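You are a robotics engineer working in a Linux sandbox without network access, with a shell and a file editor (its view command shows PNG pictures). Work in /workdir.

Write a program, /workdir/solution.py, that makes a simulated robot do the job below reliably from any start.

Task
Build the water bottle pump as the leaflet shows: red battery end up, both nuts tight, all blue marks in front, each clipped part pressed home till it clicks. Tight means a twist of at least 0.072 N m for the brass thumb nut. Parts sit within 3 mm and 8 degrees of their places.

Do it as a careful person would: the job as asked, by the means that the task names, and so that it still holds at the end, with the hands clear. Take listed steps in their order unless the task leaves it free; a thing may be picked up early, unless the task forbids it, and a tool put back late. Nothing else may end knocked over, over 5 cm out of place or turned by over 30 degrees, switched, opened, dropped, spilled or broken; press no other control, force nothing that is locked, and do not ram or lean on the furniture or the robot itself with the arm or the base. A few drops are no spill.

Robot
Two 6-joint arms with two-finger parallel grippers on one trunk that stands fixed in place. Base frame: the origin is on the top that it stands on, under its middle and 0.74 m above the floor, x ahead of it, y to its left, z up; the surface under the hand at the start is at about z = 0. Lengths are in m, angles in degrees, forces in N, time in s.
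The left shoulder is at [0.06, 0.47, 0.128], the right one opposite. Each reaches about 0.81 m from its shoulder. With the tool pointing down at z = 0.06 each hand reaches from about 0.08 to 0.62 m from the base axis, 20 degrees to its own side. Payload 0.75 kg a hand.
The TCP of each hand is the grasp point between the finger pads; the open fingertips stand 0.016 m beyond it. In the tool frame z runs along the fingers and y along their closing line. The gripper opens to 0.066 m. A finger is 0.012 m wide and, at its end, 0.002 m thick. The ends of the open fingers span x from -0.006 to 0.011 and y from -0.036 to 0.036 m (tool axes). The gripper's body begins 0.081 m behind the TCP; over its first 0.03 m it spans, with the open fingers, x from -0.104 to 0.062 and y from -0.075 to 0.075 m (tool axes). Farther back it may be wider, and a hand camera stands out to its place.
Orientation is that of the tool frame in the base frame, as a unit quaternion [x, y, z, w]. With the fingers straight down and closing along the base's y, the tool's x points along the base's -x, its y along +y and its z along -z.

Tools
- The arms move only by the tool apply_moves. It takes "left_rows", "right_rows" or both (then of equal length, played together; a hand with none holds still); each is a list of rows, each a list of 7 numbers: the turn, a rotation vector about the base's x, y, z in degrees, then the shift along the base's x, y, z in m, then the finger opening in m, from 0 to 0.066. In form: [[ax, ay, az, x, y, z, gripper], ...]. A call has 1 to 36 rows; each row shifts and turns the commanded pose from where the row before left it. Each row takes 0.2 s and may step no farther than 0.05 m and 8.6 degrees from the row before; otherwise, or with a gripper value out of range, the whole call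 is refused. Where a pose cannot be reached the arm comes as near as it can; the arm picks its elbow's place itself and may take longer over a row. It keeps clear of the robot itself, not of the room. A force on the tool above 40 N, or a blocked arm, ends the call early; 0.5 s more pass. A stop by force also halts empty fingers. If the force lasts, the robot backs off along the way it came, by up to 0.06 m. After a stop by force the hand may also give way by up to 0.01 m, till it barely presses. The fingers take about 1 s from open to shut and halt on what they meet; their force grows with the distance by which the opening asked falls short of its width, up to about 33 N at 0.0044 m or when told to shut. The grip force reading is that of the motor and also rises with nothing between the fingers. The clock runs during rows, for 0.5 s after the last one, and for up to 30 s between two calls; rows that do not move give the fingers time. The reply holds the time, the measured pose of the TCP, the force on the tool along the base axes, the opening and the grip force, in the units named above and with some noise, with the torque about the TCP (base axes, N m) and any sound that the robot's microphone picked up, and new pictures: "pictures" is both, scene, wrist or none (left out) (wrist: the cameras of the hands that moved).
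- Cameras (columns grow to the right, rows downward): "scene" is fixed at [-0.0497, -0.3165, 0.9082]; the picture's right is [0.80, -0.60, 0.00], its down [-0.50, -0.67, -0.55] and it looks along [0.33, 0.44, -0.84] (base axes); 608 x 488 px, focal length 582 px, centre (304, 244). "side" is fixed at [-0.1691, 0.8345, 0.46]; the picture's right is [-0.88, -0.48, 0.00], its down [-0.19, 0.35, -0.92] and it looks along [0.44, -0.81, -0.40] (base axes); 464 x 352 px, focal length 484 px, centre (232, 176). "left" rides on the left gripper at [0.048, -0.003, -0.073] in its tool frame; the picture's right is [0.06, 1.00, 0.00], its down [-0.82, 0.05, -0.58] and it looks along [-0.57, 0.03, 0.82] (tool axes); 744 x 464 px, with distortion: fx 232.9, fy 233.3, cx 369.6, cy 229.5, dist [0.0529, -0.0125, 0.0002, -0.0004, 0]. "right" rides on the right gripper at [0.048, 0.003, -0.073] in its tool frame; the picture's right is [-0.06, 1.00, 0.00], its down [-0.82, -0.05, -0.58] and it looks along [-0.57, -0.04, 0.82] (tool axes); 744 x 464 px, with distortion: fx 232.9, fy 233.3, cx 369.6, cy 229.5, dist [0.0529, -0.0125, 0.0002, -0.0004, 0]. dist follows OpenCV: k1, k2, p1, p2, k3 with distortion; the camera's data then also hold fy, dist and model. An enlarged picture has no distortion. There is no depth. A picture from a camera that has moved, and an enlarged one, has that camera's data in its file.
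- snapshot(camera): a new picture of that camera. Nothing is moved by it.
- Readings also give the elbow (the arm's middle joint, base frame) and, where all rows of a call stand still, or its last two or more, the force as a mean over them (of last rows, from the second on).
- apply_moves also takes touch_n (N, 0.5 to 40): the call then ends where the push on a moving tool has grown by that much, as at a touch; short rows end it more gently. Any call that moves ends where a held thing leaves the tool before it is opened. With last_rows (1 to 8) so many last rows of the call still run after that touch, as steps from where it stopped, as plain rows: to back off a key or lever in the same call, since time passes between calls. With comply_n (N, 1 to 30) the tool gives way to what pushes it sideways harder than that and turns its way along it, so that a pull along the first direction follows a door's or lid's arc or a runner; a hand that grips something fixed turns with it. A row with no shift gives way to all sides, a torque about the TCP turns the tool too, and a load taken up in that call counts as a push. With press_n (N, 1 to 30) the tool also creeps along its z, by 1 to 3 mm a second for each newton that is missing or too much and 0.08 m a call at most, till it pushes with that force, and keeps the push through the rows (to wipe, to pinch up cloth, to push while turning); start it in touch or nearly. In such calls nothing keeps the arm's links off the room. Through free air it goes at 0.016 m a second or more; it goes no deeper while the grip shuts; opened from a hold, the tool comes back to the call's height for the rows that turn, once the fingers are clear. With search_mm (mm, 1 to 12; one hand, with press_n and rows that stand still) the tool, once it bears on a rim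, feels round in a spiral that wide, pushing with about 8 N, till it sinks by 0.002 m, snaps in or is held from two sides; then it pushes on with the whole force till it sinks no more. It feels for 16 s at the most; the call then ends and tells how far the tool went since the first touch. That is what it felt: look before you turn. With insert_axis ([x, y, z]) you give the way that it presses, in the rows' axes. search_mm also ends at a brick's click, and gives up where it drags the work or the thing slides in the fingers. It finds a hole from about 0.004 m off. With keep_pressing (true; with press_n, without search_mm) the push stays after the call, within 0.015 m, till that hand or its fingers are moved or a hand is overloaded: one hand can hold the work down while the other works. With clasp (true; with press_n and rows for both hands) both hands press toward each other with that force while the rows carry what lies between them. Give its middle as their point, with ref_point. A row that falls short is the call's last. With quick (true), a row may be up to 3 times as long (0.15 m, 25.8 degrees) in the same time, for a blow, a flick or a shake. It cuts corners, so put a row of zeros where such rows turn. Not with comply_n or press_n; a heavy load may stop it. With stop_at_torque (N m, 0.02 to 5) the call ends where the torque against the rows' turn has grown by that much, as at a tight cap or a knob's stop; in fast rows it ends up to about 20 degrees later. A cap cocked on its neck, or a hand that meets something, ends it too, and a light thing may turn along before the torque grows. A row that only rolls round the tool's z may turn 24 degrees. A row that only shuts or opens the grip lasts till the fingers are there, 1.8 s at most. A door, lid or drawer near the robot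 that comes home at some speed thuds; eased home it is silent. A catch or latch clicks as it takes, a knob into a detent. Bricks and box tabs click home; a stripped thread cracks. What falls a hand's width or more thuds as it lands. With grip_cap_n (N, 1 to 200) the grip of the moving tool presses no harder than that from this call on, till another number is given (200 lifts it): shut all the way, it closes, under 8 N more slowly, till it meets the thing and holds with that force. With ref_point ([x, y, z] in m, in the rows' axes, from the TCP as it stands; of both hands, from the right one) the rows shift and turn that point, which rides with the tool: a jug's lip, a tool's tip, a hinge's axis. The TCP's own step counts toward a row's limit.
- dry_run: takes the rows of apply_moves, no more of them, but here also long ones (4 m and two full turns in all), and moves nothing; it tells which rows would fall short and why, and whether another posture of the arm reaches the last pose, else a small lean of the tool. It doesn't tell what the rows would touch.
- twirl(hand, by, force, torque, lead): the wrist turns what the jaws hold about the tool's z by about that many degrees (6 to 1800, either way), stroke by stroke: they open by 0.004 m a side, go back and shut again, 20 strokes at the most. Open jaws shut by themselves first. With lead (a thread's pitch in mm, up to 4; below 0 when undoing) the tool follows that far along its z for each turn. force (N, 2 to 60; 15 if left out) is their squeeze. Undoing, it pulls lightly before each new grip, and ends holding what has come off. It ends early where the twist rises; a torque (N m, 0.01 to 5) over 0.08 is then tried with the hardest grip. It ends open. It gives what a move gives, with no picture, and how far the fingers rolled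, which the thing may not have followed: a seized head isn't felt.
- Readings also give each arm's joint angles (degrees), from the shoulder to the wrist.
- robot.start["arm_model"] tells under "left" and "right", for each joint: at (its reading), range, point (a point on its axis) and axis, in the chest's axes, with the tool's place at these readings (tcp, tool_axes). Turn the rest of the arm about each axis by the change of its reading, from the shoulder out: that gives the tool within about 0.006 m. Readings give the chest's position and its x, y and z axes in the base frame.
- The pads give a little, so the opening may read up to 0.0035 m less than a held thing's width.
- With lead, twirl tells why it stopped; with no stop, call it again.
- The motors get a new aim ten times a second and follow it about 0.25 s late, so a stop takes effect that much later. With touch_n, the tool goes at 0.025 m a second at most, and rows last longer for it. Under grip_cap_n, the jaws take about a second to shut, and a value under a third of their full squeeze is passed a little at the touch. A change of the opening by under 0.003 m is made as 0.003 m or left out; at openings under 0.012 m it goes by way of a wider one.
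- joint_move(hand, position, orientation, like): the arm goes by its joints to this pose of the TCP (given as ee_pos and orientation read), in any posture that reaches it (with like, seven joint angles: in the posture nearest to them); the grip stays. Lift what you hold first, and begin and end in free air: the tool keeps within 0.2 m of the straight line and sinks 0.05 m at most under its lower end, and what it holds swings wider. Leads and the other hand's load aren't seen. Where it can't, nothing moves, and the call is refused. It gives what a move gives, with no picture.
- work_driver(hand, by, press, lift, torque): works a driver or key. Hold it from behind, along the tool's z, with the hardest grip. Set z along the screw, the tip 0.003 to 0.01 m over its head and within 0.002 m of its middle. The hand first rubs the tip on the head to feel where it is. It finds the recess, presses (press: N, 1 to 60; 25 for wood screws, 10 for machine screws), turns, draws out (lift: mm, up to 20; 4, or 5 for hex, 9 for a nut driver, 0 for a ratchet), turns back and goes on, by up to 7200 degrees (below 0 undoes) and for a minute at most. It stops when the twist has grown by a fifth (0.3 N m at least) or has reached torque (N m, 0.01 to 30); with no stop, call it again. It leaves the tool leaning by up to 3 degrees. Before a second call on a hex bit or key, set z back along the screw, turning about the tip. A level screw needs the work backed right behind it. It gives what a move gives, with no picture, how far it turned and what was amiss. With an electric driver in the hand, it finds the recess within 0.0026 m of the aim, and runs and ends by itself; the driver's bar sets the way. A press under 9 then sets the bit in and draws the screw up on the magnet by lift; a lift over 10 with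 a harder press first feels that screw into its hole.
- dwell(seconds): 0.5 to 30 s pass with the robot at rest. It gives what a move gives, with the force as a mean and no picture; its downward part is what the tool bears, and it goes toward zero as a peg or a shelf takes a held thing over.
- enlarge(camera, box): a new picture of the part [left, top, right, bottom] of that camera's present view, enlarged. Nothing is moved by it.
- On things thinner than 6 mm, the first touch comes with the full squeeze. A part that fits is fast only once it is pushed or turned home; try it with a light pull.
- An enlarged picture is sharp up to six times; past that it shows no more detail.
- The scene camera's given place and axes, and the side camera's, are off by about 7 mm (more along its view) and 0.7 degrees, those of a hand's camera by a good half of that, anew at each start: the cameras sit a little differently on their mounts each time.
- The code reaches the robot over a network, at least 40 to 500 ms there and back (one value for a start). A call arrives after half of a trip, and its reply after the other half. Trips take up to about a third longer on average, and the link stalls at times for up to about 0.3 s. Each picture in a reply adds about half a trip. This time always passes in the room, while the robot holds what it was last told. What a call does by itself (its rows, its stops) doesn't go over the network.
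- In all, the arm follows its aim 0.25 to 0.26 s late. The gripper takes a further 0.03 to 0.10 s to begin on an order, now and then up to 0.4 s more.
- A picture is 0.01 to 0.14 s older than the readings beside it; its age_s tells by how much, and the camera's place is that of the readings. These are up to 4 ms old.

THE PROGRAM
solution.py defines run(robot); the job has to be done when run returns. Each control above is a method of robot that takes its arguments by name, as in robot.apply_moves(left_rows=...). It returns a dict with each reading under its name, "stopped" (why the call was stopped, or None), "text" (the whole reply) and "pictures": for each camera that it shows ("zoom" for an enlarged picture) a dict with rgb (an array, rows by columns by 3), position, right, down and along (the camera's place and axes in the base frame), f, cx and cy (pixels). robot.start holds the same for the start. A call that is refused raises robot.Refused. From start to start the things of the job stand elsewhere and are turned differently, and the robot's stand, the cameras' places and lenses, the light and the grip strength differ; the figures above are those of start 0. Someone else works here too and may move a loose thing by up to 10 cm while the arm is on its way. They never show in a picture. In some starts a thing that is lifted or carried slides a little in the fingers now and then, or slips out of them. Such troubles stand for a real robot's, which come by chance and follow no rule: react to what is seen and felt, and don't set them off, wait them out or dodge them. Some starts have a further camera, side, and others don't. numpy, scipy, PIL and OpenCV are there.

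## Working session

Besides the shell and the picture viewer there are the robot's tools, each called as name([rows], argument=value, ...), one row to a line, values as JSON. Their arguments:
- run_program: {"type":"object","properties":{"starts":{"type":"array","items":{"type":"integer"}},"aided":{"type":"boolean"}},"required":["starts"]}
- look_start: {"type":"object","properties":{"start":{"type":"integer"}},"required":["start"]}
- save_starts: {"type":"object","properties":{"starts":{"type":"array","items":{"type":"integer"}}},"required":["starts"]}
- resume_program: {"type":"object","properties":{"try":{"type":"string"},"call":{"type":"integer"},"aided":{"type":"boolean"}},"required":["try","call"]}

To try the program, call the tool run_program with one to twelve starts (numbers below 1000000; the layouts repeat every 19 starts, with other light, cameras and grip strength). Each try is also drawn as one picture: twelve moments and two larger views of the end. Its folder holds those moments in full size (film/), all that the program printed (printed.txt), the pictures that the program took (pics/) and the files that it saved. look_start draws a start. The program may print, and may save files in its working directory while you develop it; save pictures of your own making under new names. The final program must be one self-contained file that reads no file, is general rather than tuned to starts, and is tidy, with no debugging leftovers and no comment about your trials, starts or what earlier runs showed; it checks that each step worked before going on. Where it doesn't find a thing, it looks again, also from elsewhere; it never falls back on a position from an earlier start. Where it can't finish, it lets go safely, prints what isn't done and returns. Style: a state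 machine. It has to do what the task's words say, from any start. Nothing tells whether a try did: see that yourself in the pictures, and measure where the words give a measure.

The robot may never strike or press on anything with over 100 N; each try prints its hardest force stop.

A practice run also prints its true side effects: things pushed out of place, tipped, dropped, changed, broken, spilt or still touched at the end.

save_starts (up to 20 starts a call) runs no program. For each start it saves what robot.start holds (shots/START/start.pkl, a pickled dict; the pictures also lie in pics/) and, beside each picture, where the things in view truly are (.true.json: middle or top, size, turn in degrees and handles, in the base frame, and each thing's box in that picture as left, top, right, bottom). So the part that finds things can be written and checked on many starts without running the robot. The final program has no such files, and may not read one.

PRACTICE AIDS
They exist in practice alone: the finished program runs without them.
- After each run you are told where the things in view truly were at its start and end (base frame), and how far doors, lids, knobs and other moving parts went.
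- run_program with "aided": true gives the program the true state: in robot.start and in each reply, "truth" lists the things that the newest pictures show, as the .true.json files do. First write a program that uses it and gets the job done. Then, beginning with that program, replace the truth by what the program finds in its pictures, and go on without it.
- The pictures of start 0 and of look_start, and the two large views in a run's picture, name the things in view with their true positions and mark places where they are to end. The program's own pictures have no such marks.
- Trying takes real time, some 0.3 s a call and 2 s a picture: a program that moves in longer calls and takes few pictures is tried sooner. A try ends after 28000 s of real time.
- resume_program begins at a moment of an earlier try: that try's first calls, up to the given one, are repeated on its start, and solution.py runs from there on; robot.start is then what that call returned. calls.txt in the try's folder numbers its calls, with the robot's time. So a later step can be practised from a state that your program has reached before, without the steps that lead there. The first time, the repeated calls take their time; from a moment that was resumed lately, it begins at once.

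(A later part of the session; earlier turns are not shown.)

```bash
cd /workdir && cat src/d_vision.py src/e_arm.py
```

```text
# ---------------------------------------------------------------------------
# Vision: shapes are fitted to the edges in pictures
# ---------------------------------------------------------------------------

def camera_pose(picture):
    axes = np.column_stack([picture["right"], picture["down"], picture["along"]])
    return pose(Rotation.from_matrix(axes).as_matrix(), picture["position"])


def sample(image, pixels):
    """Bilinear samples at pixels given as column + i row; zero outside the image."""
    flat = np.asarray(pixels, np.complex64).ravel()
    padded = np.resize(flat, (-(-len(flat) // 256), 256))
    values = cv2.remap(image, padded.view(np.float32).reshape(-1, 256, 2), None, cv2.INTER_LINEAR)
    return values.reshape(padded.size, -1)[:len(flat)].reshape(np.shape(pixels) + image.shape[2:])


def response(field_, pixels, normals):
    """How strongly an edge field shows an edge across the given normals."""
    values, doubled = sample(field_, pixels), normals * normals
    return values[..., 0] * doubled.real + values[..., 1] * doubled.imag


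# Each paint's ranges of lightness, saturation and hue, on a log scale and compared with the board.
ANY = (-999, 999)
PAINTS = {"red": (ANY, (0.5, 2), (-8, 16)), "brass": (ANY, (0.55, 2), (38, 62)), "cream": (ANY, (0.17, 0.48), (34, 52)),
          "green": (ANY, (0.16, 2), (105, 160)), "sky": (ANY, (0.3, 2), (-178, -153)), "blue": (ANY, (0.33, 2), (-157, -128)),
          "dark": ((-9, -0.4), (-1, 0.22), ANY), "white": ((-0.5, 9), (-1, 0.19), ANY), "steel": ((-1.1, 9), (-1, 0.3), ANY),
          "gloss": ((-9, 0.1), (-1, 0.25), ANY)}


def log_colour(rgb):
    return np.log(rgb + np.float32(8))


def likeness(colours, paint):
    """How well log colours match a paint, from 0 to 1."""
    red, green, blue = np.moveaxis(colours, -1, 0)
    chroma = red - (green + blue) / 2 + 0.866j * (green - blue)
    result = 1.0
    for value, (low, high), ease in zip((colours.mean(-1), np.abs(chroma), np.angle(chroma, True)), PAINTS[paint], (0.3, 0.08, 5)):
        result = result * np.clip(0.5 + np.minimum(value - low, high - value) / ease, 0, 1)
    return result


class View:
    """A picture without distortion, the pose T of its camera and its field of colour edges.

    Pixels are complex numbers.  The field holds each edge's strength at twice its angle."""

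    def __init__(self, picture, T, masks=(), grey=0.0):
        self.rgb, self.T, self.f, self.grey = picture["rgb"], T, picture["f"], grey
        self.centre = complex(picture["cx"], picture["cy"]) - (0.5 + 0.5j)
        self.clear = np.ones(self.rgb.shape[:2], np.float32)
        self.clear[:3], self.clear[-3:], self.clear[:, :3], self.clear[:, -3:] = 0, 0, 0, 0
        for corners in masks:
            cv2.fillConvexPoly(self.clear, self.outline(corners), 0)
        tones = cv2.GaussianBlur(np.sqrt(self.rgb.astype(np.float32) + 12), (0, 0), 0.9)
        gx, gy = cv2.Scharr(tones, -1, 1, 0, scale=1 / 32), cv2.Scharr(tones, -1, 0, 1, scale=1 / 32)
        total = np.ones((1, 3), np.float32)
        self.field = cv2.merge([cv2.transform(gx * gx - gy * gy, total), cv2.transform(2 * gx * gy, total)])
        strength = cv2.magnitude(self.field[..., 0], self.field[..., 1])
        self.noise = 8 * np.median(strength[::5, ::5]) + 0.004
        self.levels = {0: self.field * (self.clear / (strength + 2 * self.noise))[..., None]}

    @property
    def eye(self):
        return self.T[:3, 3]

    def blurred(self, sigma):
        sigma = round(sigma)
        if sigma not in self.levels:
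            self.levels[sigma] = cv2.GaussianBlur(self.levels[0], (0, 0), sigma) * np.float32(np.hypot(1, sigma / 2))
        return self.levels[sigma]

    def local(self, points):
        return (points - self.eye) @ self.T[:3, :3]

    def project(self, points):
        local = self.local(points)
        return self.centre + self.f * (local[..., 0] + 1j * local[..., 1]) / np.maximum(local[..., 2], 0.004)

    def ray(self, pixel):
        offset = (pixel - self.centre) / self.f
        return self.T[:3, :3] @ unit(np.array([offset.real, offset.imag, 1]))

    def centrality(self, pixel):
        """1 well inside the picture, less toward its border."""
        height, width = self.clear.shape
        return min(1, 0.3 + min(pixel.real, width - pixel.real, pixel.imag, height - pixel.imag) / 120)

    def outline(self, points):
        """The convex outline of those points that lie before the camera."""
        pixels = self.project(points[self.local(points)[:, 2] > 0.004])
        pixels = np.column_stack([pixels.real, pixels.imag]) if len(pixels) else [[-99, -99]]
        return cv2.convexHull(np.clip(pixels, -3e4, 3e4).astype(np.int32))

    def colours(self, points):
        return log_colour(sample(self.rgb, self.project(points))) - self.grey

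    def scale(self, points):
        """Pixels per metre at the points."""
        return self.f / np.maximum(self.local(points)[..., 2], 0.004)

    def trace(self, points, tangents):
        """Pixels of edge points and the unit normals of the edges in the picture."""
        pixels = self.project(points)
        along = self.project(points + 0.1 * MM * tangents) - pixels
        return pixels, 1j * along / (np.abs(along) + 1e-12)

    def shows(self, points):
        return sample(self.clear, self.project(points)) > 0.99

    def nearest_edges(self, pixels, normals, spread):
        """For each point the offset along its normal of the likeliest edge, and that edge's clarity."""
        reach = int(2.5 * np.max(spread)) + 2
        offsets = np.arange(-reach, reach + 1.0)
        line = pixels[:, None] + offsets * normals[:, None]
        strength = np.sqrt(np.maximum(response(self.field, line, normals[:, None]), 0))
        left, middle, right = strength[:, :-2], strength[:, 1:-1], strength[:, 2:]
        clarity = (middle >= left) * (middle > right) * middle ** 2 / (middle ** 2 + self.noise)
        merit = clarity * middle ** 0.25 * np.exp(-0.5 * (offsets[1:-1] / spread[:, None]) ** 2)
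        best = np.arange(len(pixels)), merit.argmax(1)
        curve = np.maximum(2 * middle[best] - left[best] - right[best], 1e-9)
        return offsets[1:-1][best[1]] + np.clip(0.5 * (right[best] - left[best]) / curve, -1, 1), clarity[best]


def unhidden(view, points, outward, bodies):
    keep = np.ones(len(points), bool)
    for body in bodies:
        keep[keep] = ~body.hides((points + 0.25 * MM * outward)[keep], view.eye)
    return keep


def visible_edges(view, bodies, others=(), most=500, border=60):
    """Points and tangents of the bodies' edges that the view should show."""
    found = []
    for body in bodies:
        points, tangents, outward = body.shape.edges(apply(inv(body.T), view.eye))
        found.append([apply(body.T, points), tangents @ body.T[:3, :3].T, outward @ body.T[:3, :3].T])
    edges = np.concatenate(found, axis=1)
    pixels, (height, width) = view.project(edges[0]), view.clear.shape
    inside = (np.abs(pixels.real - width / 2) < width / 2 + border) & (np.abs(pixels.imag - height / 2) < height / 2 + border)
    across = norm(np.cross(edges[1], unit(edges[0] - view.eye)))
    edges = edges[:, inside & (across > np.arange(len(across)) * 0.618 % 1)]
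    if edges.shape[1] > 2 * most:
        edges = edges[:, np.linspace(0, edges.shape[1] - 1, 2 * most).astype(int)]
    return edges[:2, unhidden(view, edges[0], edges[2], [*bodies, *others])]


def paint_match(views, body, others=()):
    """How well the faces that the views should show have their paints; small patches count for more."""
    points, normals = apply(body.T, body.shape.points), body.shape.normals @ body.T[:3, :3].T
    matches = {}
    for view in views:
        facing = np.flatnonzero(((unit(view.eye - points) * normals).sum(1) > 0.25) & view.shows(points))
        for paint in set(body.shape.paints[facing]):
            chosen = facing[body.shape.paints[facing] == paint]
            chosen = chosen[::1 + len(chosen) // 80]
            chosen = chosen[unhidden(view, points[chosen], normals[chosen], [body, *others])]
            if len(chosen):
                matches.setdefault(paint, []).extend(likeness(view.colours(points[chosen]), paint))
    weights = [np.sqrt(len(values)) for values in matches.values()]
    return np.dot(weights, [np.mean(values) for values in matches.values()]) / max(sum(weights), 1)


def spread_of(turns, shifts, axes=np.eye(3), lever=np.zeros(3)):
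    """Covariance of a twist from deviations (degrees, mm) along `axes`, turning about a point at -lever."""
    basis = np.zeros((6, 6))
    basis[:3, :3] = axes * turns * DEG
    basis[3:, 3:] = axes * shifts * MM
    basis[3:, :3] = np.cross(basis[:3, :3].T, lever).T
    return basis @ basis.T


@dataclass
class Fit:
    T: np.ndarray
    score: float
    count: int
    spread: np.ndarray
    views: int = 1


def refine(sights, start, prior, spread, widths=(1.5, 1.2, 0.8, 0.5, 0.3, 0.2)):
    """Robust least squares for the pose of edges; sights are (view, points, tangents) in the edges' frame."""
    T, stiffness = start, inv(spread)
    result, slack = Fit(T, 0.0, 0, spread), (0.1 if len(sights) == 1 else 0.25) * MM
    for width in widths:
        H, g = stiffness.copy(), stiffness @ twist_between(T, prior)
        agreement, shares = [], []
        for view, points, tangents in sights:
            if len(points) == 0:
                continue
            points, tangents = apply(T, points), tangents @ T[:3, :3].T
            shown = view.shows(points)
            if not shown.any():
                continue
            points = points[shown]
            pixels, normals = view.trace(points, tangents[shown])
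            scale = view.scale(points)
            search = np.clip(max(width * MM, slack) * scale, 0.8 + 1.5 * width, 14)
            offsets, clarity = view.nearest_edges(pixels, normals, search)
            radial = -((pixels - view.centre) * normals.conj()).real / view.f
            pull = scale[:, None] * np.column_stack([normals.real, normals.imag, radial]) @ view.T[:3, :3].T
            J = np.hstack([np.cross(points - T[:3, 3], pull), pull])
            weights = clarity / (1 + (offsets / search) ** 2) ** 2 / (1 + (0.25 * MM * scale) ** 2)
            H += J.T @ (weights[:, None] * J)
            g += J.T @ (weights * offsets)
            agreement.append(clarity * np.exp(-0.5 * offsets ** 2 / (0.6 + (slack * scale) ** 2)))
            bins = (np.angle(normals ** 2) // (np.pi / 6)).astype(int) % 12
            shares.append(np.bincount(bins)[bins] ** -0.5)
            shares[-1] /= shares[-1].mean()
        if not agreement:
            return Fit(T, 0.0, 0, spread)
        T = nudged(T, np.linalg.solve(H, g))
        agreement = np.concatenate(agreement) * np.concatenate(shares)
        result = Fit(T, agreement.sum() / (len(agreement) + 8), len(agreement), inv(H), len(shares))
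    return result


def best_shifts(view, points, tangents, reach):
    """Scores and shifts across the line of sight, up to `reach`, that lay edges well onto the picture."""
    thin = max(1, len(points) // 130)
    points, tangents = points[::thin], tangents[::thin]
    pixels, normals = view.trace(points, tangents)
    scale = np.median(view.scale(points))
    pitch = max(1.5, reach * scale / 14)
    steps = np.arange(-14, 15) * pitch
    steps = steps[np.abs(steps) <= reach * scale + pitch]
    grid = steps + 1j * steps[:, None]
    scores = response(view.blurred(0.6 * pitch), pixels + grid[..., None], normals).mean(-1).astype(np.float32)
    peaks = (scores == cv2.dilate(scores, np.ones((3, 3)))) & (scores > 0.6 * scores.max())
    return [(score, view.T[:3, :2] @ [move.real, move.imag] / scale) for score, move in zip(scores[peaks], grid[peaks])]


def scattered(spread, count):
    """Twists drawn from a covariance, the first of them zero."""
    draws = np.random.default_rng(count).normal(size=(count, 6))
    draws[0] = 0
    return draws @ np.linalg.cholesky(spread).T


def fit_bodies(views, bodies, frame, spread, reach, others=(), tries=3, guesses=1):
    """Fit the pose of a frame that carries the bodies; they may lie `reach` off in the first view."""
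    def sights_at(T):
        moved, back = [Body(body.shape, T @ inv(frame) @ body.T) for body in bodies], inv(T)
        edges = [visible_edges(view, moved, others) for view in views]
        return [(view, apply(back, e[0]), e[1] @ T[:3, :3]) for view, e in zip(views, edges)]

    sights = sights_at(frame)
    view, points, tangents = sights[0]
    starts = []
    if reach > 0 and len(points) > 8:
        middle = points.mean(0)
        ray = unit(apply(frame, middle) - view.eye)
        for twist in scattered(spread, guesses):
            T = nudged(frame, twist)
            aside = apply(frame, middle) - apply(T, middle)
            T = shift(*(aside - ray * (aside @ ray))) @ T
            starts += [(score, shift(*move) @ T)
                       for score, move in best_shifts(view, apply(T, points), tangents @ T[:3, :3].T, reach)]
    starts = [T for _, T in sorted(starts, key=lambda start: -start[0])[:tries]] or [frame]
    best = max((refine(sights, T, frame, spread) for T in starts), key=lambda fit: fit.score)
    return refine(sights_at(best.T), best.T, frame, spread, widths=(0.6, 0.3, 0.2, 0.15, 0.15))


def board_guesses(view):
    """Fits of the board to a picture that shows the table, the best first."""
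    rim = BOARD.solids[0].rim(2)[:2, ::3]
    points, tangents = apply(BOARD.solids[0].at, rim[0]), rim[1]
    places = np.stack(np.meshgrid(np.arange(0.15, 0.56, 0.01), np.arange(-0.3, 0.31, 0.01), BOARD_TOP), -1)
    edges, peaks = view.blurred(5 * MM * view.scale(places.mean((0, 1, 2)))), []
    for yaw in range(-30, 31, 2):
        T = turn(EZ, yaw)
        scores = response(edges, *view.trace(apply(T, points) + places, apply(T, tangents))).mean(-1).astype(np.float32)
        tops = scores == cv2.dilate(scores, np.ones((5, 5)))
        peaks += [(score, shift(*place[0]) @ T) for score, place in zip(scores[tops], places[tops])]
    fits = [fit_bodies([view], [Body(shape, T) for shape in (BOARD, BASE, *HOLDERS)], T, spread_of([0.7, 0.7, 2], 15),
                       0.015, tries=4, guesses=20)
            for _, T in sorted(peaks, key=lambda peak: -peak[0])[:4]]
    return sorted(fits, key=lambda fit: -fit.score)


# ---------------------------------------------------------------------------
# Arms: calibration of joints and camera, and moves that allow for sag and friction
# ---------------------------------------------------------------------------

WIDE_OPEN = 0.066
FINGER = lofted((15.7, -2.8, 7.8, 0, 2), (0, -10.5, 11.5, 0.3, 8), (-20, -20, 18.5, 2.4, 16.5), (-48, -31, 28, 5, 26.5),
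                (-78, -22, 19, 6, 26.5))
PALM = [lofted((-72, -37, 25, -80, 80), (-105, -37, 25, -80, 80)),
        lofted((-63, 38, 66, -15, 15), (-100, 20, 66, -15, 15), (-135, 0, 25, -15, 15)),
        lofted((-88, -112, -30, -28, 28), (-145, -122, -30, -28, 28)),
        lofted((-100, -42, 42, -42, 42), (-250, -42, 42, -42, 42))]


def fingers(opening):
    return [(FINGER + EY * opening / 2) * [1, side, 1] for side in (1, -1)]


@lru_cache(maxsize=None)
def hand_hulls(opening_mm):
    return Hulls(*fingers(opening_mm * MM), *PALM)


class Trouble(Exception):
    """A step did not work out."""


class Stopped(Trouble):
    """A move was cut short, so that the commanded pose is only roughly known."""


def carry_twist(lever):
    """The matrix that restates a twist about a point `lever` farther on."""
    matrix = np.eye(6)
    matrix[3:, :3] = np.cross(np.eye(3), lever).T
    return matrix


def paced(length, speed):
    """Marks along a way, one for each row, that close up toward its end."""
    left, step = [0.0], min(3 * MM, 0.2 * speed)
    while left[-1] + 1.7 * step < length or left[-1] + 0.2 * speed < length:
        left.append(left[-1] + step)
        step = min(2.5 * step, 0.2 * speed)
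    return length - np.array(left[::-1])


class Calibration:
    """The errors of an arm's joint zeros, of its stand and of its camera's mount."""

    DOUBT = np.r_[np.array([1, 0.6, 0.6, 3, 3, 3, 0.4, 0.4, 1.5]) * DEG, np.array([15, 15, 5]) * MM,
                  np.full(3, 0.5 * DEG), np.full(3, 5 * MM)]
    FLOOR = spread_of(0.06, 0.15)

    def __init__(self, chain, mount):
        self.chain, self.drawn_mount, self.sightings = chain, mount, []
        self.spread = np.diag(self.DOUBT ** 2)
        self.adopt(np.zeros(18))

    def adopt(self, errors):
        shoulder = shift(*self.chain.shoulder)
        self.errors, self.zeros = errors, errors[:6]
        self.stand = nudged(shoulder, errors[6:12]) @ inv(shoulder)
        self.mount = nudged(self.drawn_mount, errors[12:])

    def tool(self, q):
        return self.stand @ self.chain.forward(q + self.zeros)

    def influence(self, q, point):
        """How the errors move a frame at `point` that rides with the camera."""
        T = self.tool(q)
        return np.hstack([carry_twist(point - T[:3, 3]) @ self.chain.jacobian(q + self.zeros),
                          carry_twist(point - self.chain.shoulder),
                          carry_twist(point - apply(T, self.mount[:3, 3])) @ np.kron(np.eye(2), T[:3, :3])])

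    def doubt(self, q, point):
        J = self.influence(q, point)
        return J @ self.spread @ J.T + self.FLOOR

    def add(self, q, seen, known, spread):
        """Learn from a thing whose pose is `known` and that the camera has `seen` in its own frame."""
        self.sightings.append((q, seen, known, inv(spread + self.FLOOR)))
        for trust in (1e6, 1e6, 100, 20, 20):
            H = np.diag(self.DOUBT ** -2)
            g = -H @ self.errors
            for q, seen, known, weight in self.sightings:
                miss = twist_between(self.tool(q) @ self.mount @ seen, known)
                weight = weight / (1 + miss @ weight @ miss / trust)
                J = self.influence(q, known[:3, 3])
                H, g = H + J.T @ weight @ J, g + J.T @ weight @ miss
            self.adopt(self.errors + np.linalg.solve(H, g))
        self.spread = inv(H)


class Arm:
    SAG = np.array([0, 2.4, 2.3, 5, 2, 0]) * DEG
    FRICTION = np.array([0.31, 0.1, 0.1, 0.2, 0.17, 0.25]) * DEG
    LOAD_FRICTION = np.array([0, 1.3, 1.4, 0, 0, 0]) * DEG
    STIFFNESS = np.array([150, 320, 300, 25, 75, 20])

    def __init__(self, robot, name):
        start = robot.start
        self.robot, self.name = robot, name
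        self.chain = Chain(start["arm_model"][name], np.array(start["chest position"]))
        self.lens, self.grey, self.heard = start["pictures"][name], 0.0, ""
        self.note(start)
        self.calibration = Calibration(self.chain, inv(self.chain.forward(self.q)) @ camera_pose(self.lens))
        self.aim, self.astray, self.opening, self.rows = self.q, True, WIDE_OPEN, []
        self.trim, self.lessons = np.zeros(6), 0
        self.part, self.hold, self.grasp = None, None, None

    def note(self, reply):
        R = Rotation.from_quat(reply[self.name + "_orientation"]).as_matrix()
        self.q = self.chain.inverse(pose(R, reply[self.name + "_ee_pos"]))
        self.width, self.force, self.torque = (np.array(reply[f"{self.name}_{key}"])[()]
                                               for key in ("grip_width", "contact_force", "ft_torque"))
        self.reply = reply
        self.heard += reply.get("heard", "")

    @property
    def T(self):
        return self.calibration.tool(self.q)

    @property
    def camera(self):
        return self.T @ self.calibration.mount

    @property
    def hand(self):
        return Body(hand_hulls(round(self.width / MM)), self.T)

    @property
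    def clicked(self):
        return "snap" in self.heard or "click" in self.heard

    @property
    def load(self):
        return Body(self.part.shape, self.T @ self.hold)

    def forearm(self, q):
        """Points along the forearm's axis."""
        points = apply(self.calibration.stand, self.chain.links(q + self.calibration.zeros)[1])
        return np.linspace(points[2], points[3], 8)

    def joints(self, T):
        """The readings at which the tool has the pose (or poses) T, and the room that the joints have there."""
        q = self.chain.inverse(inv(self.calibration.stand) @ T)
        read = q - self.calibration.zeros
        return read, np.minimum(self.chain.room(read), q[..., 2] - self.chain.crook - 6 * DEG)

    def play(self, q):
        """The middle and the half width of the band in which the joints may rest beside their aims."""
        T, points, axes = self.chain.links(q)
        levers = (np.cross(EZ, apply(T, -0.1 * EZ) - points) * axes).sum(1)
        return self.SAG * levers + self.trim, self.FRICTION + self.LOAD_FRICTION * np.abs(levers)

    def aim_for(self, q, ways=0):
        sag, friction = self.play(q)
        return q - sag + ways * friction

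    def rows_to(self, start, aim):
        step = twist_between(self.chain.forward(start), self.chain.forward(aim))
        only_rolls = (start == aim)[:5].all()
        if norm(step[:3]) > (23 if only_rolls else 8.5) * DEG or norm(step[3:]) > 0.049:
            return self.rows_to(start, (start + aim) / 2) + self.rows_to((start + aim) / 2, aim)
        return [[*(step[:3] / DEG).tolist(), *step[3:].tolist(), float(self.opening)]]

    def queue(self, aims):
        """Add a row for each of some joint aims to those that are to be played."""
        for aim in aims:
            self.rows += self.rows_to(self.aim, aim)
            self.aim = aim

    def send(self, aims, **options):
        self.queue(aims)
        rows, self.rows = self.rows, []
        for first in range(0, len(rows), 36):
            self.note(self.robot.apply_moves(**{self.name + "_rows": rows[first:first + 36]}, **options))
            if self.reply["stopped"]:
                self.aim, self.astray = self.aim_for(self.q), True
                raise Stopped(self.reply["stopped"])

    def take_aim(self):
        """Make the commanded pose known by commanding the present one; only in free air."""
        aim = self.aim_for(self.q)
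        T = self.chain.forward(aim)
        self.note(self.robot.joint_move(hand=self.name, position=T[:3, 3].tolist(), like=self.chain.to_reading(aim),
                                        orientation=Rotation.from_matrix(T[:3, :3]).as_quat().tolist()))
        self.aim, self.astray = aim, False

    def follow(self, path, speed=0.22):
        """Go through joint readings, slowing down toward the last."""
        self.trim, self.lessons = np.zeros(6), 0
        if self.astray:
            self.take_aim()
        path = np.array([self.q, *path])
        legs = np.diff(path, axis=0)
        twists = np.array([self.chain.jacobian(q + leg / 2) @ leg for q, leg in zip(path, legs)])
        marks = np.r_[0, np.cumsum(np.maximum(norm(twists[:, 3:]), 0.32 * norm(twists[:, :3])) + 1e-9)]
        aims = []
        for mark in paced(marks[-1], speed):
            i = min(np.searchsorted(marks, mark), len(legs)) - 1
            q = path[i] + legs[i] * (mark - marks[i]) / (marks[i + 1] - marks[i])
            aims.append(self.aim_for(q, np.sign(legs[i])))
        self.send(aims + aims[-1:])

    def slide(self, move, speed=0.08, first=np.zeros(6), point=FINGERTIP, free=True):
        """Move a point of the tool by the twist `first` at once and then by `move` in a straight line."""
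        T, q, aims = nudged(self.chain.forward(self.aim), first * [1, 1, 1, 0, 0, 0]), self.q, []
        aim, start = self.chain.inverse(T), apply(self.T, point) + first[3:]
        for mark in [*paced(norm(move), speed), norm(move)]:
            (sag, friction), tool = self.play(q), self.calibration.tool(q)
            J = (carry_twist(tool[:3, :3] @ point) @ self.chain.jacobian(q + self.calibration.zeros))[3:]
            steer = inv(self.chain.jacobian(aim))[:, 3:]
            wanted, across = start + mark * unit(move) - apply(tool, point), unit(J[:, 0])
            lead = np.zeros(3)
            if abs(wanted @ across) < 0.25 * MM:
                wanted -= across * (wanted @ across)
                lead = across * (q - sag - aim)[0] / (steer[0] @ across)
            for _ in range(200):
                miss = wanted - J @ (np.clip(q, aim + steer @ lead + sag - friction, aim + steer @ lead + sag + friction) - q)
                if norm(miss) < 0.15 * MM:
                    break
                lead += 0.5 * miss
                if norm(lead) > 0.1:
                    raise Trouble(f"the {self.name} arm is at the end of its reach")
            T = shift(*lead) @ T
            aim = self.chain.inverse(T)
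            q = np.clip(q, aim + sag - friction, aim + sag + friction)
            aims.append(aim)
        self.send(aims)
        if free:
            self.lessons += 1
            self.trim += (self.q - q) / min(self.lessons + 0.3, 3)

    def approach(self, goal, way, stops, point=FINGERTIP):
        """Bring the tool toward a pose along a line, correcting one of its points at each distance (mm) in `stops`."""
        for left in np.array(stops) * MM:
            miss = apply(goal, point) - left * way - apply(self.T, point)
            askew = twist_between(self.T, goal)[:3]
            askew *= self.lessons == 1 and norm(askew) > 0.7 * DEG
            self.slide(way * (miss @ way), first=np.r_[askew, miss - way * (miss @ way)], point=point)
            trace("  approach", left / MM, (apply(self.T, point) - apply(goal, point) + left * way) / MM, twist_between(goal, self.T)[:3] / DEG, self.force)
            if self.lessons > 1 and norm(apply(goal, point) - left * way - apply(self.T, point)) > 7 * MM:
                raise Trouble(f"the {self.name} hand has met something")

    def bear_down(self, T, force):
        """Push the fingertips down with a force, at the height that they have, over their place in the pose T."""
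        T = shift(z=(apply(self.T, FINGERTIP) - apply(T, FINGERTIP))[2]) @ T
        q = self.joints(T)[0]
        give = -force * (carry_twist(T[:3, :3] @ FINGERTIP) @ self.chain.jacobian(q + self.calibration.zeros))[5] / self.STIFFNESS
        self.send(list(np.linspace(self.aim, self.aim_for(q, np.tanh(give / self.play(q)[1])) + give, 4)[1:]))

    def nudge(self, move):
        """Begin the next move by drawing the fingertips a little aside; it takes the shaking of a roll to get them there."""
        J = (carry_twist(self.T[:3, :3] @ FINGERTIP) @ self.chain.jacobian(self.q + self.calibration.zeros))[3:]
        give = (J / self.STIFFNESS * [0, 1, 1, 1, 1, 0]).T
        self.queue([self.aim + give @ np.linalg.solve(J @ give, move)])

    def relax(self):
        """Begin the next move by no longer pushing on anything."""
        self.queue([self.aim_for(self.q)])

    def roll_to(self, roll, rows=1, **options):
        self.send([np.r_[self.aim[:5], step] for step in np.linspace(self.aim[5], roll, rows + 1)[1:]], **options)

    def grip(self, opening, wait=True):
        self.opening = opening
        (self.send if wait else self.queue)([self.aim])

    def wait(self, seconds):
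        self.note(self.robot.dwell(seconds=seconds))

    def view(self, points):
        """An enlarged picture of the hand's camera that just holds the points, with the fingers masked."""
        lens, local = self.lens, apply(inv(self.camera), points)
        rays = local[:, :2] / np.maximum(local[:, 2:], 0.01)
        square = np.minimum((rays ** 2).sum(1, keepdims=True), 4)
        pixels = rays * (1 + lens["dist"][0] * square + lens["dist"][1] * square ** 2) * lens["f"] + [lens["cx"], lens["cy"]]
        full = np.array(lens["rgb"].shape[1::-1])
        size = np.clip(np.ptp(pixels, axis=0), full[1] / 6, full)
        corner = np.clip((pixels.min(0) + pixels.max(0) - size) / 2, 0, full - size)
        for _ in range(4):
            before = self.T[:3, 3]
            picture = self.robot.enlarge(camera=self.name, box=np.r_[corner, corner + size].tolist())["pictures"]["zoom"]
            self.q = self.chain.inverse(camera_pose(picture) @ inv(self.calibration.drawn_mount))
            if norm(self.T[:3, 3] - before) < 0.8 * MM:
                break
        masks = [np.vstack([ball(corner, 0.6 * MM) for corner in apply(self.T, finger)]) for finger in fingers(self.width)]
        return View(picture, self.camera, masks, self.grey)
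```

```bash
cd /workdir && cat src/f_cell.py src/g_find.py
```

```text
# ---------------------------------------------------------------------------
# The work cell: what is in the way, and how the hands get about and look
# ---------------------------------------------------------------------------

FLOORS = [lofted((-9, -900, 900, -900, 900), (-300, -900, 900, -900, 900)),
          lofted((0, -155, 115, -310, 310), (-99, -155, 115, -310, 310))]
# The leaflet and the bins beside the board, with room to spare and, for a part in a corner, with less of it.
CLUTTER = [lofted((-9, 168, 400, -340, 160), (270, 316, 400, -340, 160)),
           lofted((-9, 122, 400, 187, 600), (80, 122, 400, 187, 600)),
           lofted((-9, -170, 400, 362, 600), (48, -170, 400, 362, 600))]
CLOSE_CLUTTER = [zone + 4 * MM * (EX + EY) for zone in CLUTTER]
UNSEEN = lofted((-9, -400, 400, -600, 600), (150, -400, 400, -600, 600))
TRUNK = [lofted((0, -60, 60, -60, 60), (900, -160, 60, -160, 160)),
         *(lofted((0, -100, 135, y - 85, y + 85), (100, -100, 120, y - 70, y + 70)) for y in (-470, 470))]
FOREARM_RADIUS = 0.05
GAZE = unit(np.array([0, -0.5, 1]))


def attitudes(*tilts):
    """Tool poses that lean from straight down by each tilt, every way and with every roll."""
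    return np.array([turn(EZ, way) @ turn(EX, tilt) @ turn(EZ, roll - way) @ pose(DOWN)
                     for tilt in tilts for way in range(0, 360 if tilt else 1, 30) for roll in range(0, 360, 20)])


STEEP, SHALLOW = attitudes(0, 15, 30, 45), attitudes(40, 55, 70)


class Obstacles:
    CELL = 0.016

    def __init__(self, points, zones):
        cells, self.cell_of = np.unique(np.round(points / self.CELL), axis=0, return_inverse=True)
        self.points, self.cells, self.zones = points, cells * self.CELL, zones

    def gap_to(self, thing, points, T, enough):
        """How far a thing at the pose T, with its own points, is from the obstacles; `enough` at the most."""
        R, p = T[:3, :3], T[:3, 3]
        gap = min(enough, self.zones.distance(apply(T, points)).min())
        if gap > -3 * MM:
            near = thing.distance((self.cells - p) @ R) < gap + 0.87 * self.CELL
            if near.any():
                gap = min(gap, thing.distance((self.points[near[self.cell_of.ravel()]] - p) @ R).min())
        return gap

    def hand_gap(self, T, opening, enough=0.02):
        hand = hand_hulls(round(opening / MM))
        return self.gap_to(hand, hand.points, T, enough)

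    def body_gap(self, body, enough=0.02):
        return self.gap_to(body.shape, body.shape.hull[::3], body.T, enough)

    def forearm_gap(self, arm, q):
        forearm = arm.forearm(q)
        return min(self.zones.distance(forearm).min(), norm(self.cells - forearm[:, None]).min()) - FOREARM_RADIUS

    def arm_gap(self, arm, q, enough=0.02):
        """The same for an arm at the readings q, with what it holds."""
        T = arm.calibration.tool(q)
        gap = self.hand_gap(T, max(arm.opening, arm.width), min(self.forearm_gap(arm, q), enough))
        return self.body_gap(Body(arm.part.shape, T @ arm.hold), gap) if arm.part else gap


class Cell:
    """The arms, the board with the pump's base (its pose is `frame`) and the parts.

    `snags` are the tool poses at which something has gone wrong with the present part."""

    def __init__(self, robot):
        self.robot = robot
        self.arms = [Arm(robot, "left"), Arm(robot, "right")]
        self.parts = [Part(KINDS[name].shape, None, name, shift(0, y * MM, z * MM)) for name, y, z in STEPS]
        self.fixtures, self.frame, self.zones, self.snags = [], None, None, []

    def lay_out(self, frame):
        self.frame = frame
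        self.fixtures = [Body(shape, frame) for shape in (BOARD, BASE, *HOLDERS)]
        self.fence([*CLUTTER, UNSEEN])

    def fence(self, zones):
        """Keep the hands out of some zones of the board's frame, and off the table, the board and the trunk."""
        self.zones = Hulls(*(apply(self.frame, zone) for zone in (*FLOORS, *zones)), *TRUNK)

    @property
    def base(self):
        return self.fixtures[1]

    def other(self, arm):
        return self.arms[arm is self.arms[0]]

    def bodies(self, without=()):
        """The fixtures and those parts whose places are known and that no hand holds."""
        held = [arm.part for arm in self.arms]
        return self.fixtures + [part for part in self.parts if part.T is not None and part not in (*held, *without)]

    def obstacles(self, without=(), arm=None):
        """What the hands have to keep off; for a given arm that includes the other one."""
        points = [apply(body.T, body.shape.hull) for body in self.bodies(without)[1:]]
        if arm:
            other = self.other(arm)
            points.append(apply(other.T, other.hand.shape.points))
            points += [ball(point, FOREARM_RADIUS) for point in other.forearm(other.q)]
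            if other.part and other.part not in without:
                points.append(apply(other.T @ other.hold, other.part.shape.hull))
        return Obstacles(np.vstack(points), self.zones)

    def route(self, arm, q, obstacles, flare):
        """Joint readings that lead clear of everything to q, by as low a way as there is, or None.

        The room that is kept grows away from both ends, by `flare` for each radian."""
        def leg_is_clear(a, b):
            length = np.abs(b - a) @ [0.6, 0.6, 0.45, 0.25, 0.25, 0.12]
            for t in sorted(spaced(length, 0.02), key=lambda t: abs(t - 0.5)):
                here = a + t * (b - a)
                needed = min(0.018, *(gap - 1.5 * MM + flare * np.abs(here - end).max() for end, gap in ends))
                if obstacles.arm_gap(arm, here, needed) < needed:
                    return False
            return True

        def raised(end):
            T, above = arm.calibration.tool(end), [(0.0, end)]
            inward = unit((arm.chain.shoulder - T[:3, 3]) * [1, 1, 0])
            for height, pull in itertools.product((0.03, 0.06, 0.1, 0.15, 0.22), (0, 0.6, -0.4)):
                over, room = arm.joints(shift(*(height * (EZ + pull * inward))) @ T)
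                if room > 2 * DEG:
                    above.append((height * (1 + abs(pull)), over))
            waist_out = np.eye(6)[0] * np.sign(arm.chain.shoulder[1]) * 12 * DEG
            above += [(cost + 0.12, over + waist_out) for cost, over in above[:5:4]]
            return above

        ends = [(end, obstacles.arm_gap(arm, end, 0.3 * flare + 3 * MM)) for end in (arm.q, q)]
        pairs = sorted(itertools.product(raised(arm.q), raised(q)), key=lambda pair: pair[0][0] + pair[1][0])
        checked, ends_only, by_home = {}, [], [self.home(arm)]
        for between, ((_, a), (_, b)) in itertools.product((ends_only, by_home), pairs):
            for leg in ((arm.q, a), (b, q), *itertools.pairwise([a, *between, b])):
                key = tuple(map(id, leg))
                if key not in checked:
                    checked[key] = leg_is_clear(*leg)
                if not checked[key]:
                    break
            else:
                return [a, *between, b, q]
        return None

    def travel(self, arm, goals, must=True):
        """Take the arm to the first of some joint readings that it can get to; tell whether it got to one."""
        obstacles = self.obstacles(arm=arm)
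        for flare, q in itertools.product((0.03, 0.012), itertools.islice(goals, 6)):
            if path := self.route(arm, q, obstacles, flare):
                arm.follow(path)
                return True
        if must:
            raise Trouble(f"the {arm.name} arm has no clear way")
        return False

    def home(self, arm):
        return arm.joints(pose(DOWN, (0.29, arm.chain.shoulder[1], 0.25)))[0]

    def park(self, arm):
        if not arm.part and np.abs(arm.q - self.home(arm)).max() > 8 * DEG:
            self.travel(arm, [self.home(arm)])

    def viewpoints(self, arm, target, distance, leans):
        """Tool poses and joint readings at which the hand's camera sees the target past the fingers."""
        poses = leans.copy()
        poses[:, :3, 3] = target - leans[:, :3, :3] @ apply(arm.calibration.mount, distance * GAZE)
        q, room = arm.joints(poses)
        return poses[room > 4 * DEG], q[room > 4 * DEG]

    def calibrate(self, arm, count=12):
        """Learn the arm's errors from views of the base, each chosen to tell as much as possible."""
        calibration, known = arm.calibration, self.frame @ shift(z=0.045)
        target, tried, misses = apply(self.frame, 0.06 * EZ), [], 0
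        floor, greys = apply(self.frame, level_grid((-0.14, 0.1), (-0.16, 0.16), 0.01)), []
        obstacles = self.obstacles(arm=arm)
        for attempt in range(2 * count):
            unsure = len(calibration.sightings) < 3
            choices = np.vstack([self.viewpoints(arm, target, distance, STEEP[(attempt + k) % 5::5])[1]
                                 for k, distance in enumerate((0.32, 0.36) if unsure else (0.23, 0.28, 0.35))])
            merits = [np.linalg.slogdet(calibration.doubt(q, known[:3, 3]))[1] - 0.8 * np.abs(q - arm.q).max()
                      - sum(5 * (np.abs(q - old).max() < 0.5) for old in tried) for q in choices]
            self.travel(arm, (q for q in choices[np.argsort(merits)[::-1]] if obstacles.arm_gap(arm, q) > 0.015))
            tried.append(arm.q)
            doubt = calibration.doubt(arm.q, known[:3, 3]) + spread_of(0.7 + 0.5 * misses, 2 + 6 * misses)
            reach, seen = 1.8 * np.sqrt(np.trace(doubt[3:, 3:])), known
            for reach in [reach, 0.012] if reach > 0.015 else [reach]:
                frame = seen @ inv(known) @ self.frame
                view = arm.view(ball(apply(frame, 0.06 * EZ), 0.068 + reach))
                fit = fit_bodies([view], [Body(body.shape, frame) for body in self.fixtures], seen, doubt, reach,
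                                 tries=8 if reach > 0.01 else 2, guesses=40 if reach > 0.01 else 4)
                seen, doubt = fit.T, spread_of(2, 8)
            trace("calibrate", arm.name, reach / MM, fit.score, twist_between(known, fit.T) / UNITS)
            misses = min(misses + 1, 4) if fit.score < 0.5 else 0
            if not misses:
                calibration.add(arm.q, inv(view.T) @ fit.T, known, fit.spread)
                greys.extend(view.colours(floor[view.shows(floor)]))
                if len(calibration.sightings) >= count and norm(fit.T[:3, 3] - known[:3, 3]) < 2 * MM:
                    arm.grey = np.median(greys, axis=0)
                    return
        raise Trouble(f"the {arm.name} arm could not be calibrated")


# ---------------------------------------------------------------------------
# Finding loose parts
# ---------------------------------------------------------------------------

# The cues in the order of search, each with the size of its spots.
CUES = {"green": 0.04, "red": 0.015, "sky": 0.03, "brass": 0.014, "cream": 0.024, "dark": 0.056, None: 0.024}
WORK_AREA = Hulls(lofted((-9, -330, 185, -480, 375), (25, -330, 185, -480, 375)))
CLUTTER_POINTS = [Hulls(zone).points for zone in CLUTTER]
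STANDS = [points[points[:, 2] < 0.12] for points in (Hulls(zone).points for zone in TRUNK)]


def floor_height(frame, point):
    """The height of the board or, beside it, of the table."""
    return frame[2, 3] - BOARD_TOP * (BOARD.distance(apply(inv(frame), [point]) * [1, 1, 0])[0] > 1 * MM)


def floor_scale(view, frame):
    """Pixels per metre on the board in the middle of a view."""
    return view.f * view.ray(complex(*view.clear.shape[::-1]) / 2)[2] / (frame[2, 3] - view.eye[2])


def silhouette(view, bodies, margin):
    """A mask of the bodies, wider by so many pixels."""
    mask = np.zeros_like(view.clear)
    for body in bodies:
        for solid in body.shape.solids:
            corners = apply(solid.at, solid.rims[0]) if solid.rims.size else solid.box
            cv2.fillConvexPoly(mask, view.outline(apply(body.T, corners)), 1)
    return cv2.dilate(mask, np.ones((3 + 2 * int(margin),) * 2))


def unexplained(view, cue, frame, known):
    """How much each pixel of the work area shows of a paint or, without one, of edges, apart from the known bodies."""
    free, scale = np.zeros_like(view.clear), floor_scale(view, frame)
    cv2.fillConvexPoly(free, view.outline(apply(frame, WORK_AREA.points)), 1)
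    for points in [apply(frame, zone) for zone in CLUTTER_POINTS] + STANDS:
        cv2.fillConvexPoly(free, view.outline(points), 0)
    free *= cv2.erode(view.clear, np.ones((7, 7))) * (1 - silhouette(view, known[1:], 1.5 * MM * scale))
    if cue:
        return free * likeness(log_colour(cv2.blur(view.rgb, (3, 3))) - view.grey, cue).astype(np.float32)
    rims = apply(frame @ BOARD.solids[0].at, BOARD.solids[0].rims[0]).reshape(2, -1, 3)
    cv2.polylines(free, [view.outline(rim) for rim in rims], True, 0, 4 + int(1.5 * MM * scale))
    return cv2.dilate(free * (norm(view.levels[0]) > 0.6), np.ones((1 + int(1.2 * MM * scale),) * 2))


def clues(marks, size):
    """Strengths and pixels of the spots, about so many pixels wide, where the marks are densest."""
    density, found = cv2.GaussianBlur(marks[::2, ::2], (0, 0), 0.19 * size), []
    while len(found) < 5 and density.max() > 0.2:
        row, column = np.unravel_index(density.argmax(), density.shape)
        found.append((density.max(), 2 * complex(column, row)))
        cv2.circle(density, (int(column), int(row)), int(0.6 * size), 0, -1)
    return found


def explained_share(view, marks, pixel, body):
    """How much of the patch of marks at a pixel a body accounts for."""
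    scale = view.scale(body.middle)
    labels = cv2.connectedComponents(np.uint8(cv2.GaussianBlur(marks, (0, 0), 4 * MM * scale) > 0.17))[1]
    patch = marks * (labels == labels[int(pixel.imag), int(pixel.real)])
    return (patch * silhouette(view, [body], 2 * MM * scale)).sum() / (patch.sum() + 1)


def placings(kind, frame, view, ray):
    """Scores and poses of ways in which the kind could lie with its telling paint on the ray."""
    shape = kind.shape
    anchors = [shape.points[shape.paints == kind.cue].mean(0)] if kind.cue else [
        part.mean(0) for part in np.array_split(shape.points, int(1 + shape.radius / 0.02))]
    reach = 4 * MM + (0.45 if kind.cue in (None, "dark") else 0.25) * shape.radius
    for tilt in kind.tilts:
        yaws = 1 if kind.round and tilt % 180 == 0 else int(np.clip(shape.radius / 0.0012, 12, 36))
        for yaw in np.arange(yaws) * 360 / yaws:
            edges = None
            for anchor in anchors:
                T = turn(EZ, yaw) @ turn(EY, tilt) @ shift(*-anchor)
                height, place = -apply(T, shape.hull)[:, 2].min(), frame[:3, 3]
                for _ in range(2):
                    place = view.eye + ray * (floor_height(frame, place) + height - view.eye[2]) / ray[2]
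                T = shift(*place) @ T
                if edges is None:
                    edges, origin = visible_edges(view, [Body(shape, T)], most=80, border=300), T[:3, 3]
                if edges.shape[1] > 8:
                    for score, move in best_shifts(view, edges[0] + T[:3, 3] - origin, edges[1], reach):
                        yield score * edges.shape[1] ** 0.2, shift(*(move - ray * move[2] / ray[2])) @ T


def fit_part(views, shape, T, spread, reach, others, **options):
    """Fit a part about its middle; the score tells how well both its edges and its paints match."""
    middle = shift(*shape.middle)
    fit = fit_bodies(views, [Body(shape, T)], T @ middle, spread, reach, others, **options)
    fit.T = fit.T @ inv(middle)
    fit.score *= paint_match(views, Body(shape, fit.T), others) ** 0.7
    return fit


def ranged(views, shape, T, ray):
    """T moved along a ray to where the views agree with it best."""
    steps, scores = np.arange(-0.022, 0.012, 0.001), 0
    for view in views:
        points, tangents = visible_edges(view, [Body(shape, T)], most=110, border=300)
        if len(points):
            edges = view.blurred(0.5 * MM * view.scale(T[:3, 3]))
            scores += response(edges, *view.trace(points + steps[:, None, None] * ray, tangents)).mean(1)
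    return shift(*steps[np.argmax(scores - 2 * np.abs(steps))] * ray) @ T


def merit(fit):
    """A fit's worth beside fits of other shapes or poses: the more edges it explains, the better."""
    return fit.score * (fit.count / fit.views) ** 0.25


def recognise(views, kind, frame, known, ray):
    """The best fit of the kind to what the first view shows along the ray; the other views have to agree."""
    shape, view = kind.shape, views[0]
    starts = sorted(placings(kind, frame, view, ray), key=lambda start: -start[0])[:16]
    starts.sort(key=lambda start: -start[0] * (0.2 + paint_match([view], Body(shape, start[1]))))
    best = Fit(None, 0.0, 0, None)
    for _, T in starts[:6]:
        middle = apply(T, shape.middle)
        seconds = [other for other in views[1:] if other.shows(ball(middle, 0.4 * shape.radius)).all()][:2]
        near = [body for body in known[1:] if any(in_line(body, other.eye, middle, shape.radius) for other in (view, *seconds))]
        fit = fit_part([view], shape, T, spread_of(7, [6, 6, 4]), 0.15 * shape.radius, near, tries=2, guesses=12)
        if seconds and fit.score > 0.6 * best.score + 0.1:
            T = ranged(seconds, shape, fit.T, unit(middle - view.eye))
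            fit = fit_part([view, *seconds], shape, T, spread_of(10, 6), 0, near)
        best = max(best, fit, key=merit)
    return best


def settled(views, shape, fit, others):
    """The fit again, but level, if the part as good as lies or stands level."""
    up = fit.T[2, :3]
    level = unit(up * (np.abs(up) > 0.12))
    if shape is SPOUT or angle(up, level) < 1e-3:
        return fit
    T = shift(*apply(fit.T, shape.middle)) @ pose(fit.T[:3, :3] @ swing(level, up)) @ shift(*-shape.middle)
    again = fit_part(views, shape, T, spread_of([0.02, 0.02, 2], 1), 0, others)
    return again if again.score > 0.93 * fit.score else fit


def in_line(body, eye, target, radius):
    """Whether a body may hide some of a ball round the target."""
    ray = unit(target - eye)
    along = np.clip((body.middle - eye) @ ray, 0, norm(target - eye))
    return norm(body.middle - eye - along * ray) < body.shape.radius + radius


TILES = [(x, y, 0) for y, way in ((0.26, 1), (0, -1), (-0.26, 1)) for x in (-0.19, -0.04, 0.11)[::way]]
SLANTS = [EZ, *(rot(EZ * way * DEG) @ unit(np.array([-0.5, 0, 1])) for way in (0, 120, 240))]


class Scout(Cell):
    """A cell that can find its parts."""

    def nearest_arm(self, target):
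        return min(self.arms, key=lambda arm: norm(target - arm.chain.shoulder))

    def look(self, arm, target, radius, distance, cost, leans=STEEP):
        """A view of a ball round the target; `cost` rates the camera's attitudes and its directions from the target."""
        self.park(self.other(arm))
        obstacles = self.obstacles(arm=arm)
        for farther in (0, 0.04, 0.1):
            poses, q = self.viewpoints(arm, target, distance + farther, leans)
            costs = cost(poses[:, :3, :3], unit((poses @ arm.calibration.mount)[:, :3, 3] - target))
            q = q[np.argsort(costs + 0.15 * np.abs(q - arm.q).max(1))[:150]]
            if self.travel(arm, (goal for goal in q if obstacles.arm_gap(arm, goal) > 0.012), must=farther == 0.1):
                return arm.view(ball(target, radius))

    def overlook(self, target, slant=EZ):
        """A wide view of the table round the target."""
        return self.look(self.nearest_arm(target), target, 0.105, 0.38,
                         lambda R, ways: 2 * norm(ways - slant) - 0.7 * np.abs(R[:, 1, 1]))

    def identify(self, views):
        """Give the missing parts the poses that best explain spots in the views."""
        keep(views, "identify", [(p.name, p.T) for p in self.parts], self.frame)
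        for cue, size in CUES.items():
            tried = []
            while len(tried) < 12 and (missing := {part.name: part for part in self.missing() if part.kind.cue == cue}):
                known = self.bodies()
                marks = {view: unexplained(view, cue, self.frame, known) for view in views}
                spots = [(strength * view.centrality(pixel), view, pixel) for view in views
                         for strength, pixel in clues(marks[view], size * floor_scale(view, self.frame))
                         if not any(view is old and abs(pixel - old_pixel) < 25 for old, old_pixel in tried)]
                if not spots:
                    break
                _, view, pixel = max(spots, key=lambda spot: spot[0])
                tried.append((view, pixel))
                ordered, rated = sorted(views, key=lambda other: other is not view), []
                for part in missing.values():
                    fit = recognise(ordered, part.kind, self.frame, known, view.ray(pixel))
                    if fit.score > 0.2:
                        share = explained_share(view, marks[view], pixel, Body(part.shape, fit.T))
                        trace("identify", part.name, fit.score, fit.views, share, fit.T[:3, 3] / MM)
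                        fit.score *= 0.6 + 0.4 * share
                        rated.append((merit(fit) * (1 + share), fit, part))
                if rated:
                    _, fit, part = max(rated, key=lambda rating: rating[0])
                    if fit.score > 0.32:
                        trace("identified", part.name)
                        part.T, part.mark_seen = fit.T, False

    def missing(self):
        return [part for part in self.parts if part.T is None]

    def survey(self):
        self.identify([self.overlook(apply(self.frame, tile)) for tile in TILES])
        self.fence(CLUTTER)

    def search(self, part, focus):
        """Look for a missing part, from the focus outward and then again from other sides."""
        tiles = sorted(apply(self.frame, TILES), key=lambda tile: norm(tile - focus))
        for slant in SLANTS:
            for target in [focus * [1, 1, 0], *tiles]:
                self.identify([self.overlook(target, slant)])
                if part.T is not None:
                    return
        raise Trouble(f"the {part.name} is nowhere to be seen")

    def screens(self, arm, without):
        """What may hide things from an arm's camera."""
        return [self.other(arm).hand, *(body for body in self.bodies()[1:] if body not in without)]

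    def close_ups(self, arm, body, target, radius, steep=True):
        """Two views, from well apart, of a ball round the target, with as little as may be hiding the body."""
        leans, slope = (STEEP, 0.83) if steep else (SHALLOW, 0.45)
        screens = [other for other in self.screens(arm, [body]) if norm(other.middle - body.middle) < other.shape.radius + 0.1]
        points = apply(body.T, body.shape.hull[::len(body.shape.hull) // 9])
        views = []

        def cost(R, ways):
            eyes, spots = np.repeat(target + 0.25 * ways, len(points), axis=0), np.tile(points, (len(ways), 1))
            hidden = np.zeros(len(spots), bool)
            for screen in screens:
                hidden |= screen.hides(spots, eyes)
            return (3 * hidden.reshape(len(ways), -1).mean(1) + 1.5 * np.abs(ways[:, 2] - slope)
                    + sum(2.2 * np.maximum(0.83 - norm(np.cross(ways, unit(view.eye - target))), 0) for view in views))

        for _ in range(2):
            views.append(self.look(arm, target, radius, 0.11 + 1.6 * radius, cost, leans))
        return views

    def inspect(self, part):
        """Measure a loose part's pose closely; it is missing again if it is not where it was thought to be."""
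        middle, others = part.middle, self.bodies([part])
        arm = self.nearest_arm(middle)
        views = self.close_ups(arm, part, middle, part.shape.radius + 0.012)
        fits = [fit_part(views, part.shape, part.T, spread_of(10, 4), 6 * MM, others[1:], guesses=12),
                *(recognise(views[::way], part.kind, self.frame, others, unit(middle - views[::way][0].eye)) for way in (1, -1))]
        fit = settled(views, part.shape, max(fits, key=lambda fit: merit(fit) * fit.views), others[1:])
        trace("inspect", part.name, fit.score, np.array([f.score for f in fits]), (apply(fit.T, part.shape.middle) - middle) / MM, fit.T[2, :3])
        keep(views, "inspect", part.name, fit.T)
        part.T = fit.T if fit.score > 0.4 and fit.views == 2 else None
        if part.T is None:
            self.search(part, middle)
            raise Trouble(f"the {part.name} was not where it was expected")
        if part.name == "shell":
            self.find_mark(arm, part, views)

    def find_mark(self, arm, part, views):
        """The shell looks the same four ways round but for its blue mark, which may be underneath if it lies."""
        sides, part.mark_seen = [side for side in (part.T, part.T @ turn(EZ, 180)) if side[2, 0] < 0.5], False
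        for aside, side in itertools.product((0, 40, -40), sides):
            outward = -side[:3, 0]
            face = part.middle + SHELL.high[0] * outward
            view = max(views, key=lambda view: unit(view.eye - face) @ outward)
            if aside or unit(view.eye - face) @ outward < 0.3:
                slant = unit(rot(EZ * aside * DEG) @ outward + EZ)
                view = self.look(arm, face, 0.07, 0.25, lambda R, ways: 2 * norm(ways - slant))
            for T in (side, side @ SHELL_TURNS[1]):
                blue = likeness(view.colours(apply(T, SHELL_MARK)), "blue").mean()
                trace("mark", blue, unit(view.eye - face) @ outward)
                keep([view], "mark", part.name, T)
                if blue > 0.3:
                    part.T, part.mark_seen = T, True
                    return
            if len(sides) == 1:
                return
        raise Trouble("the shell's blue mark is not to be seen")
```

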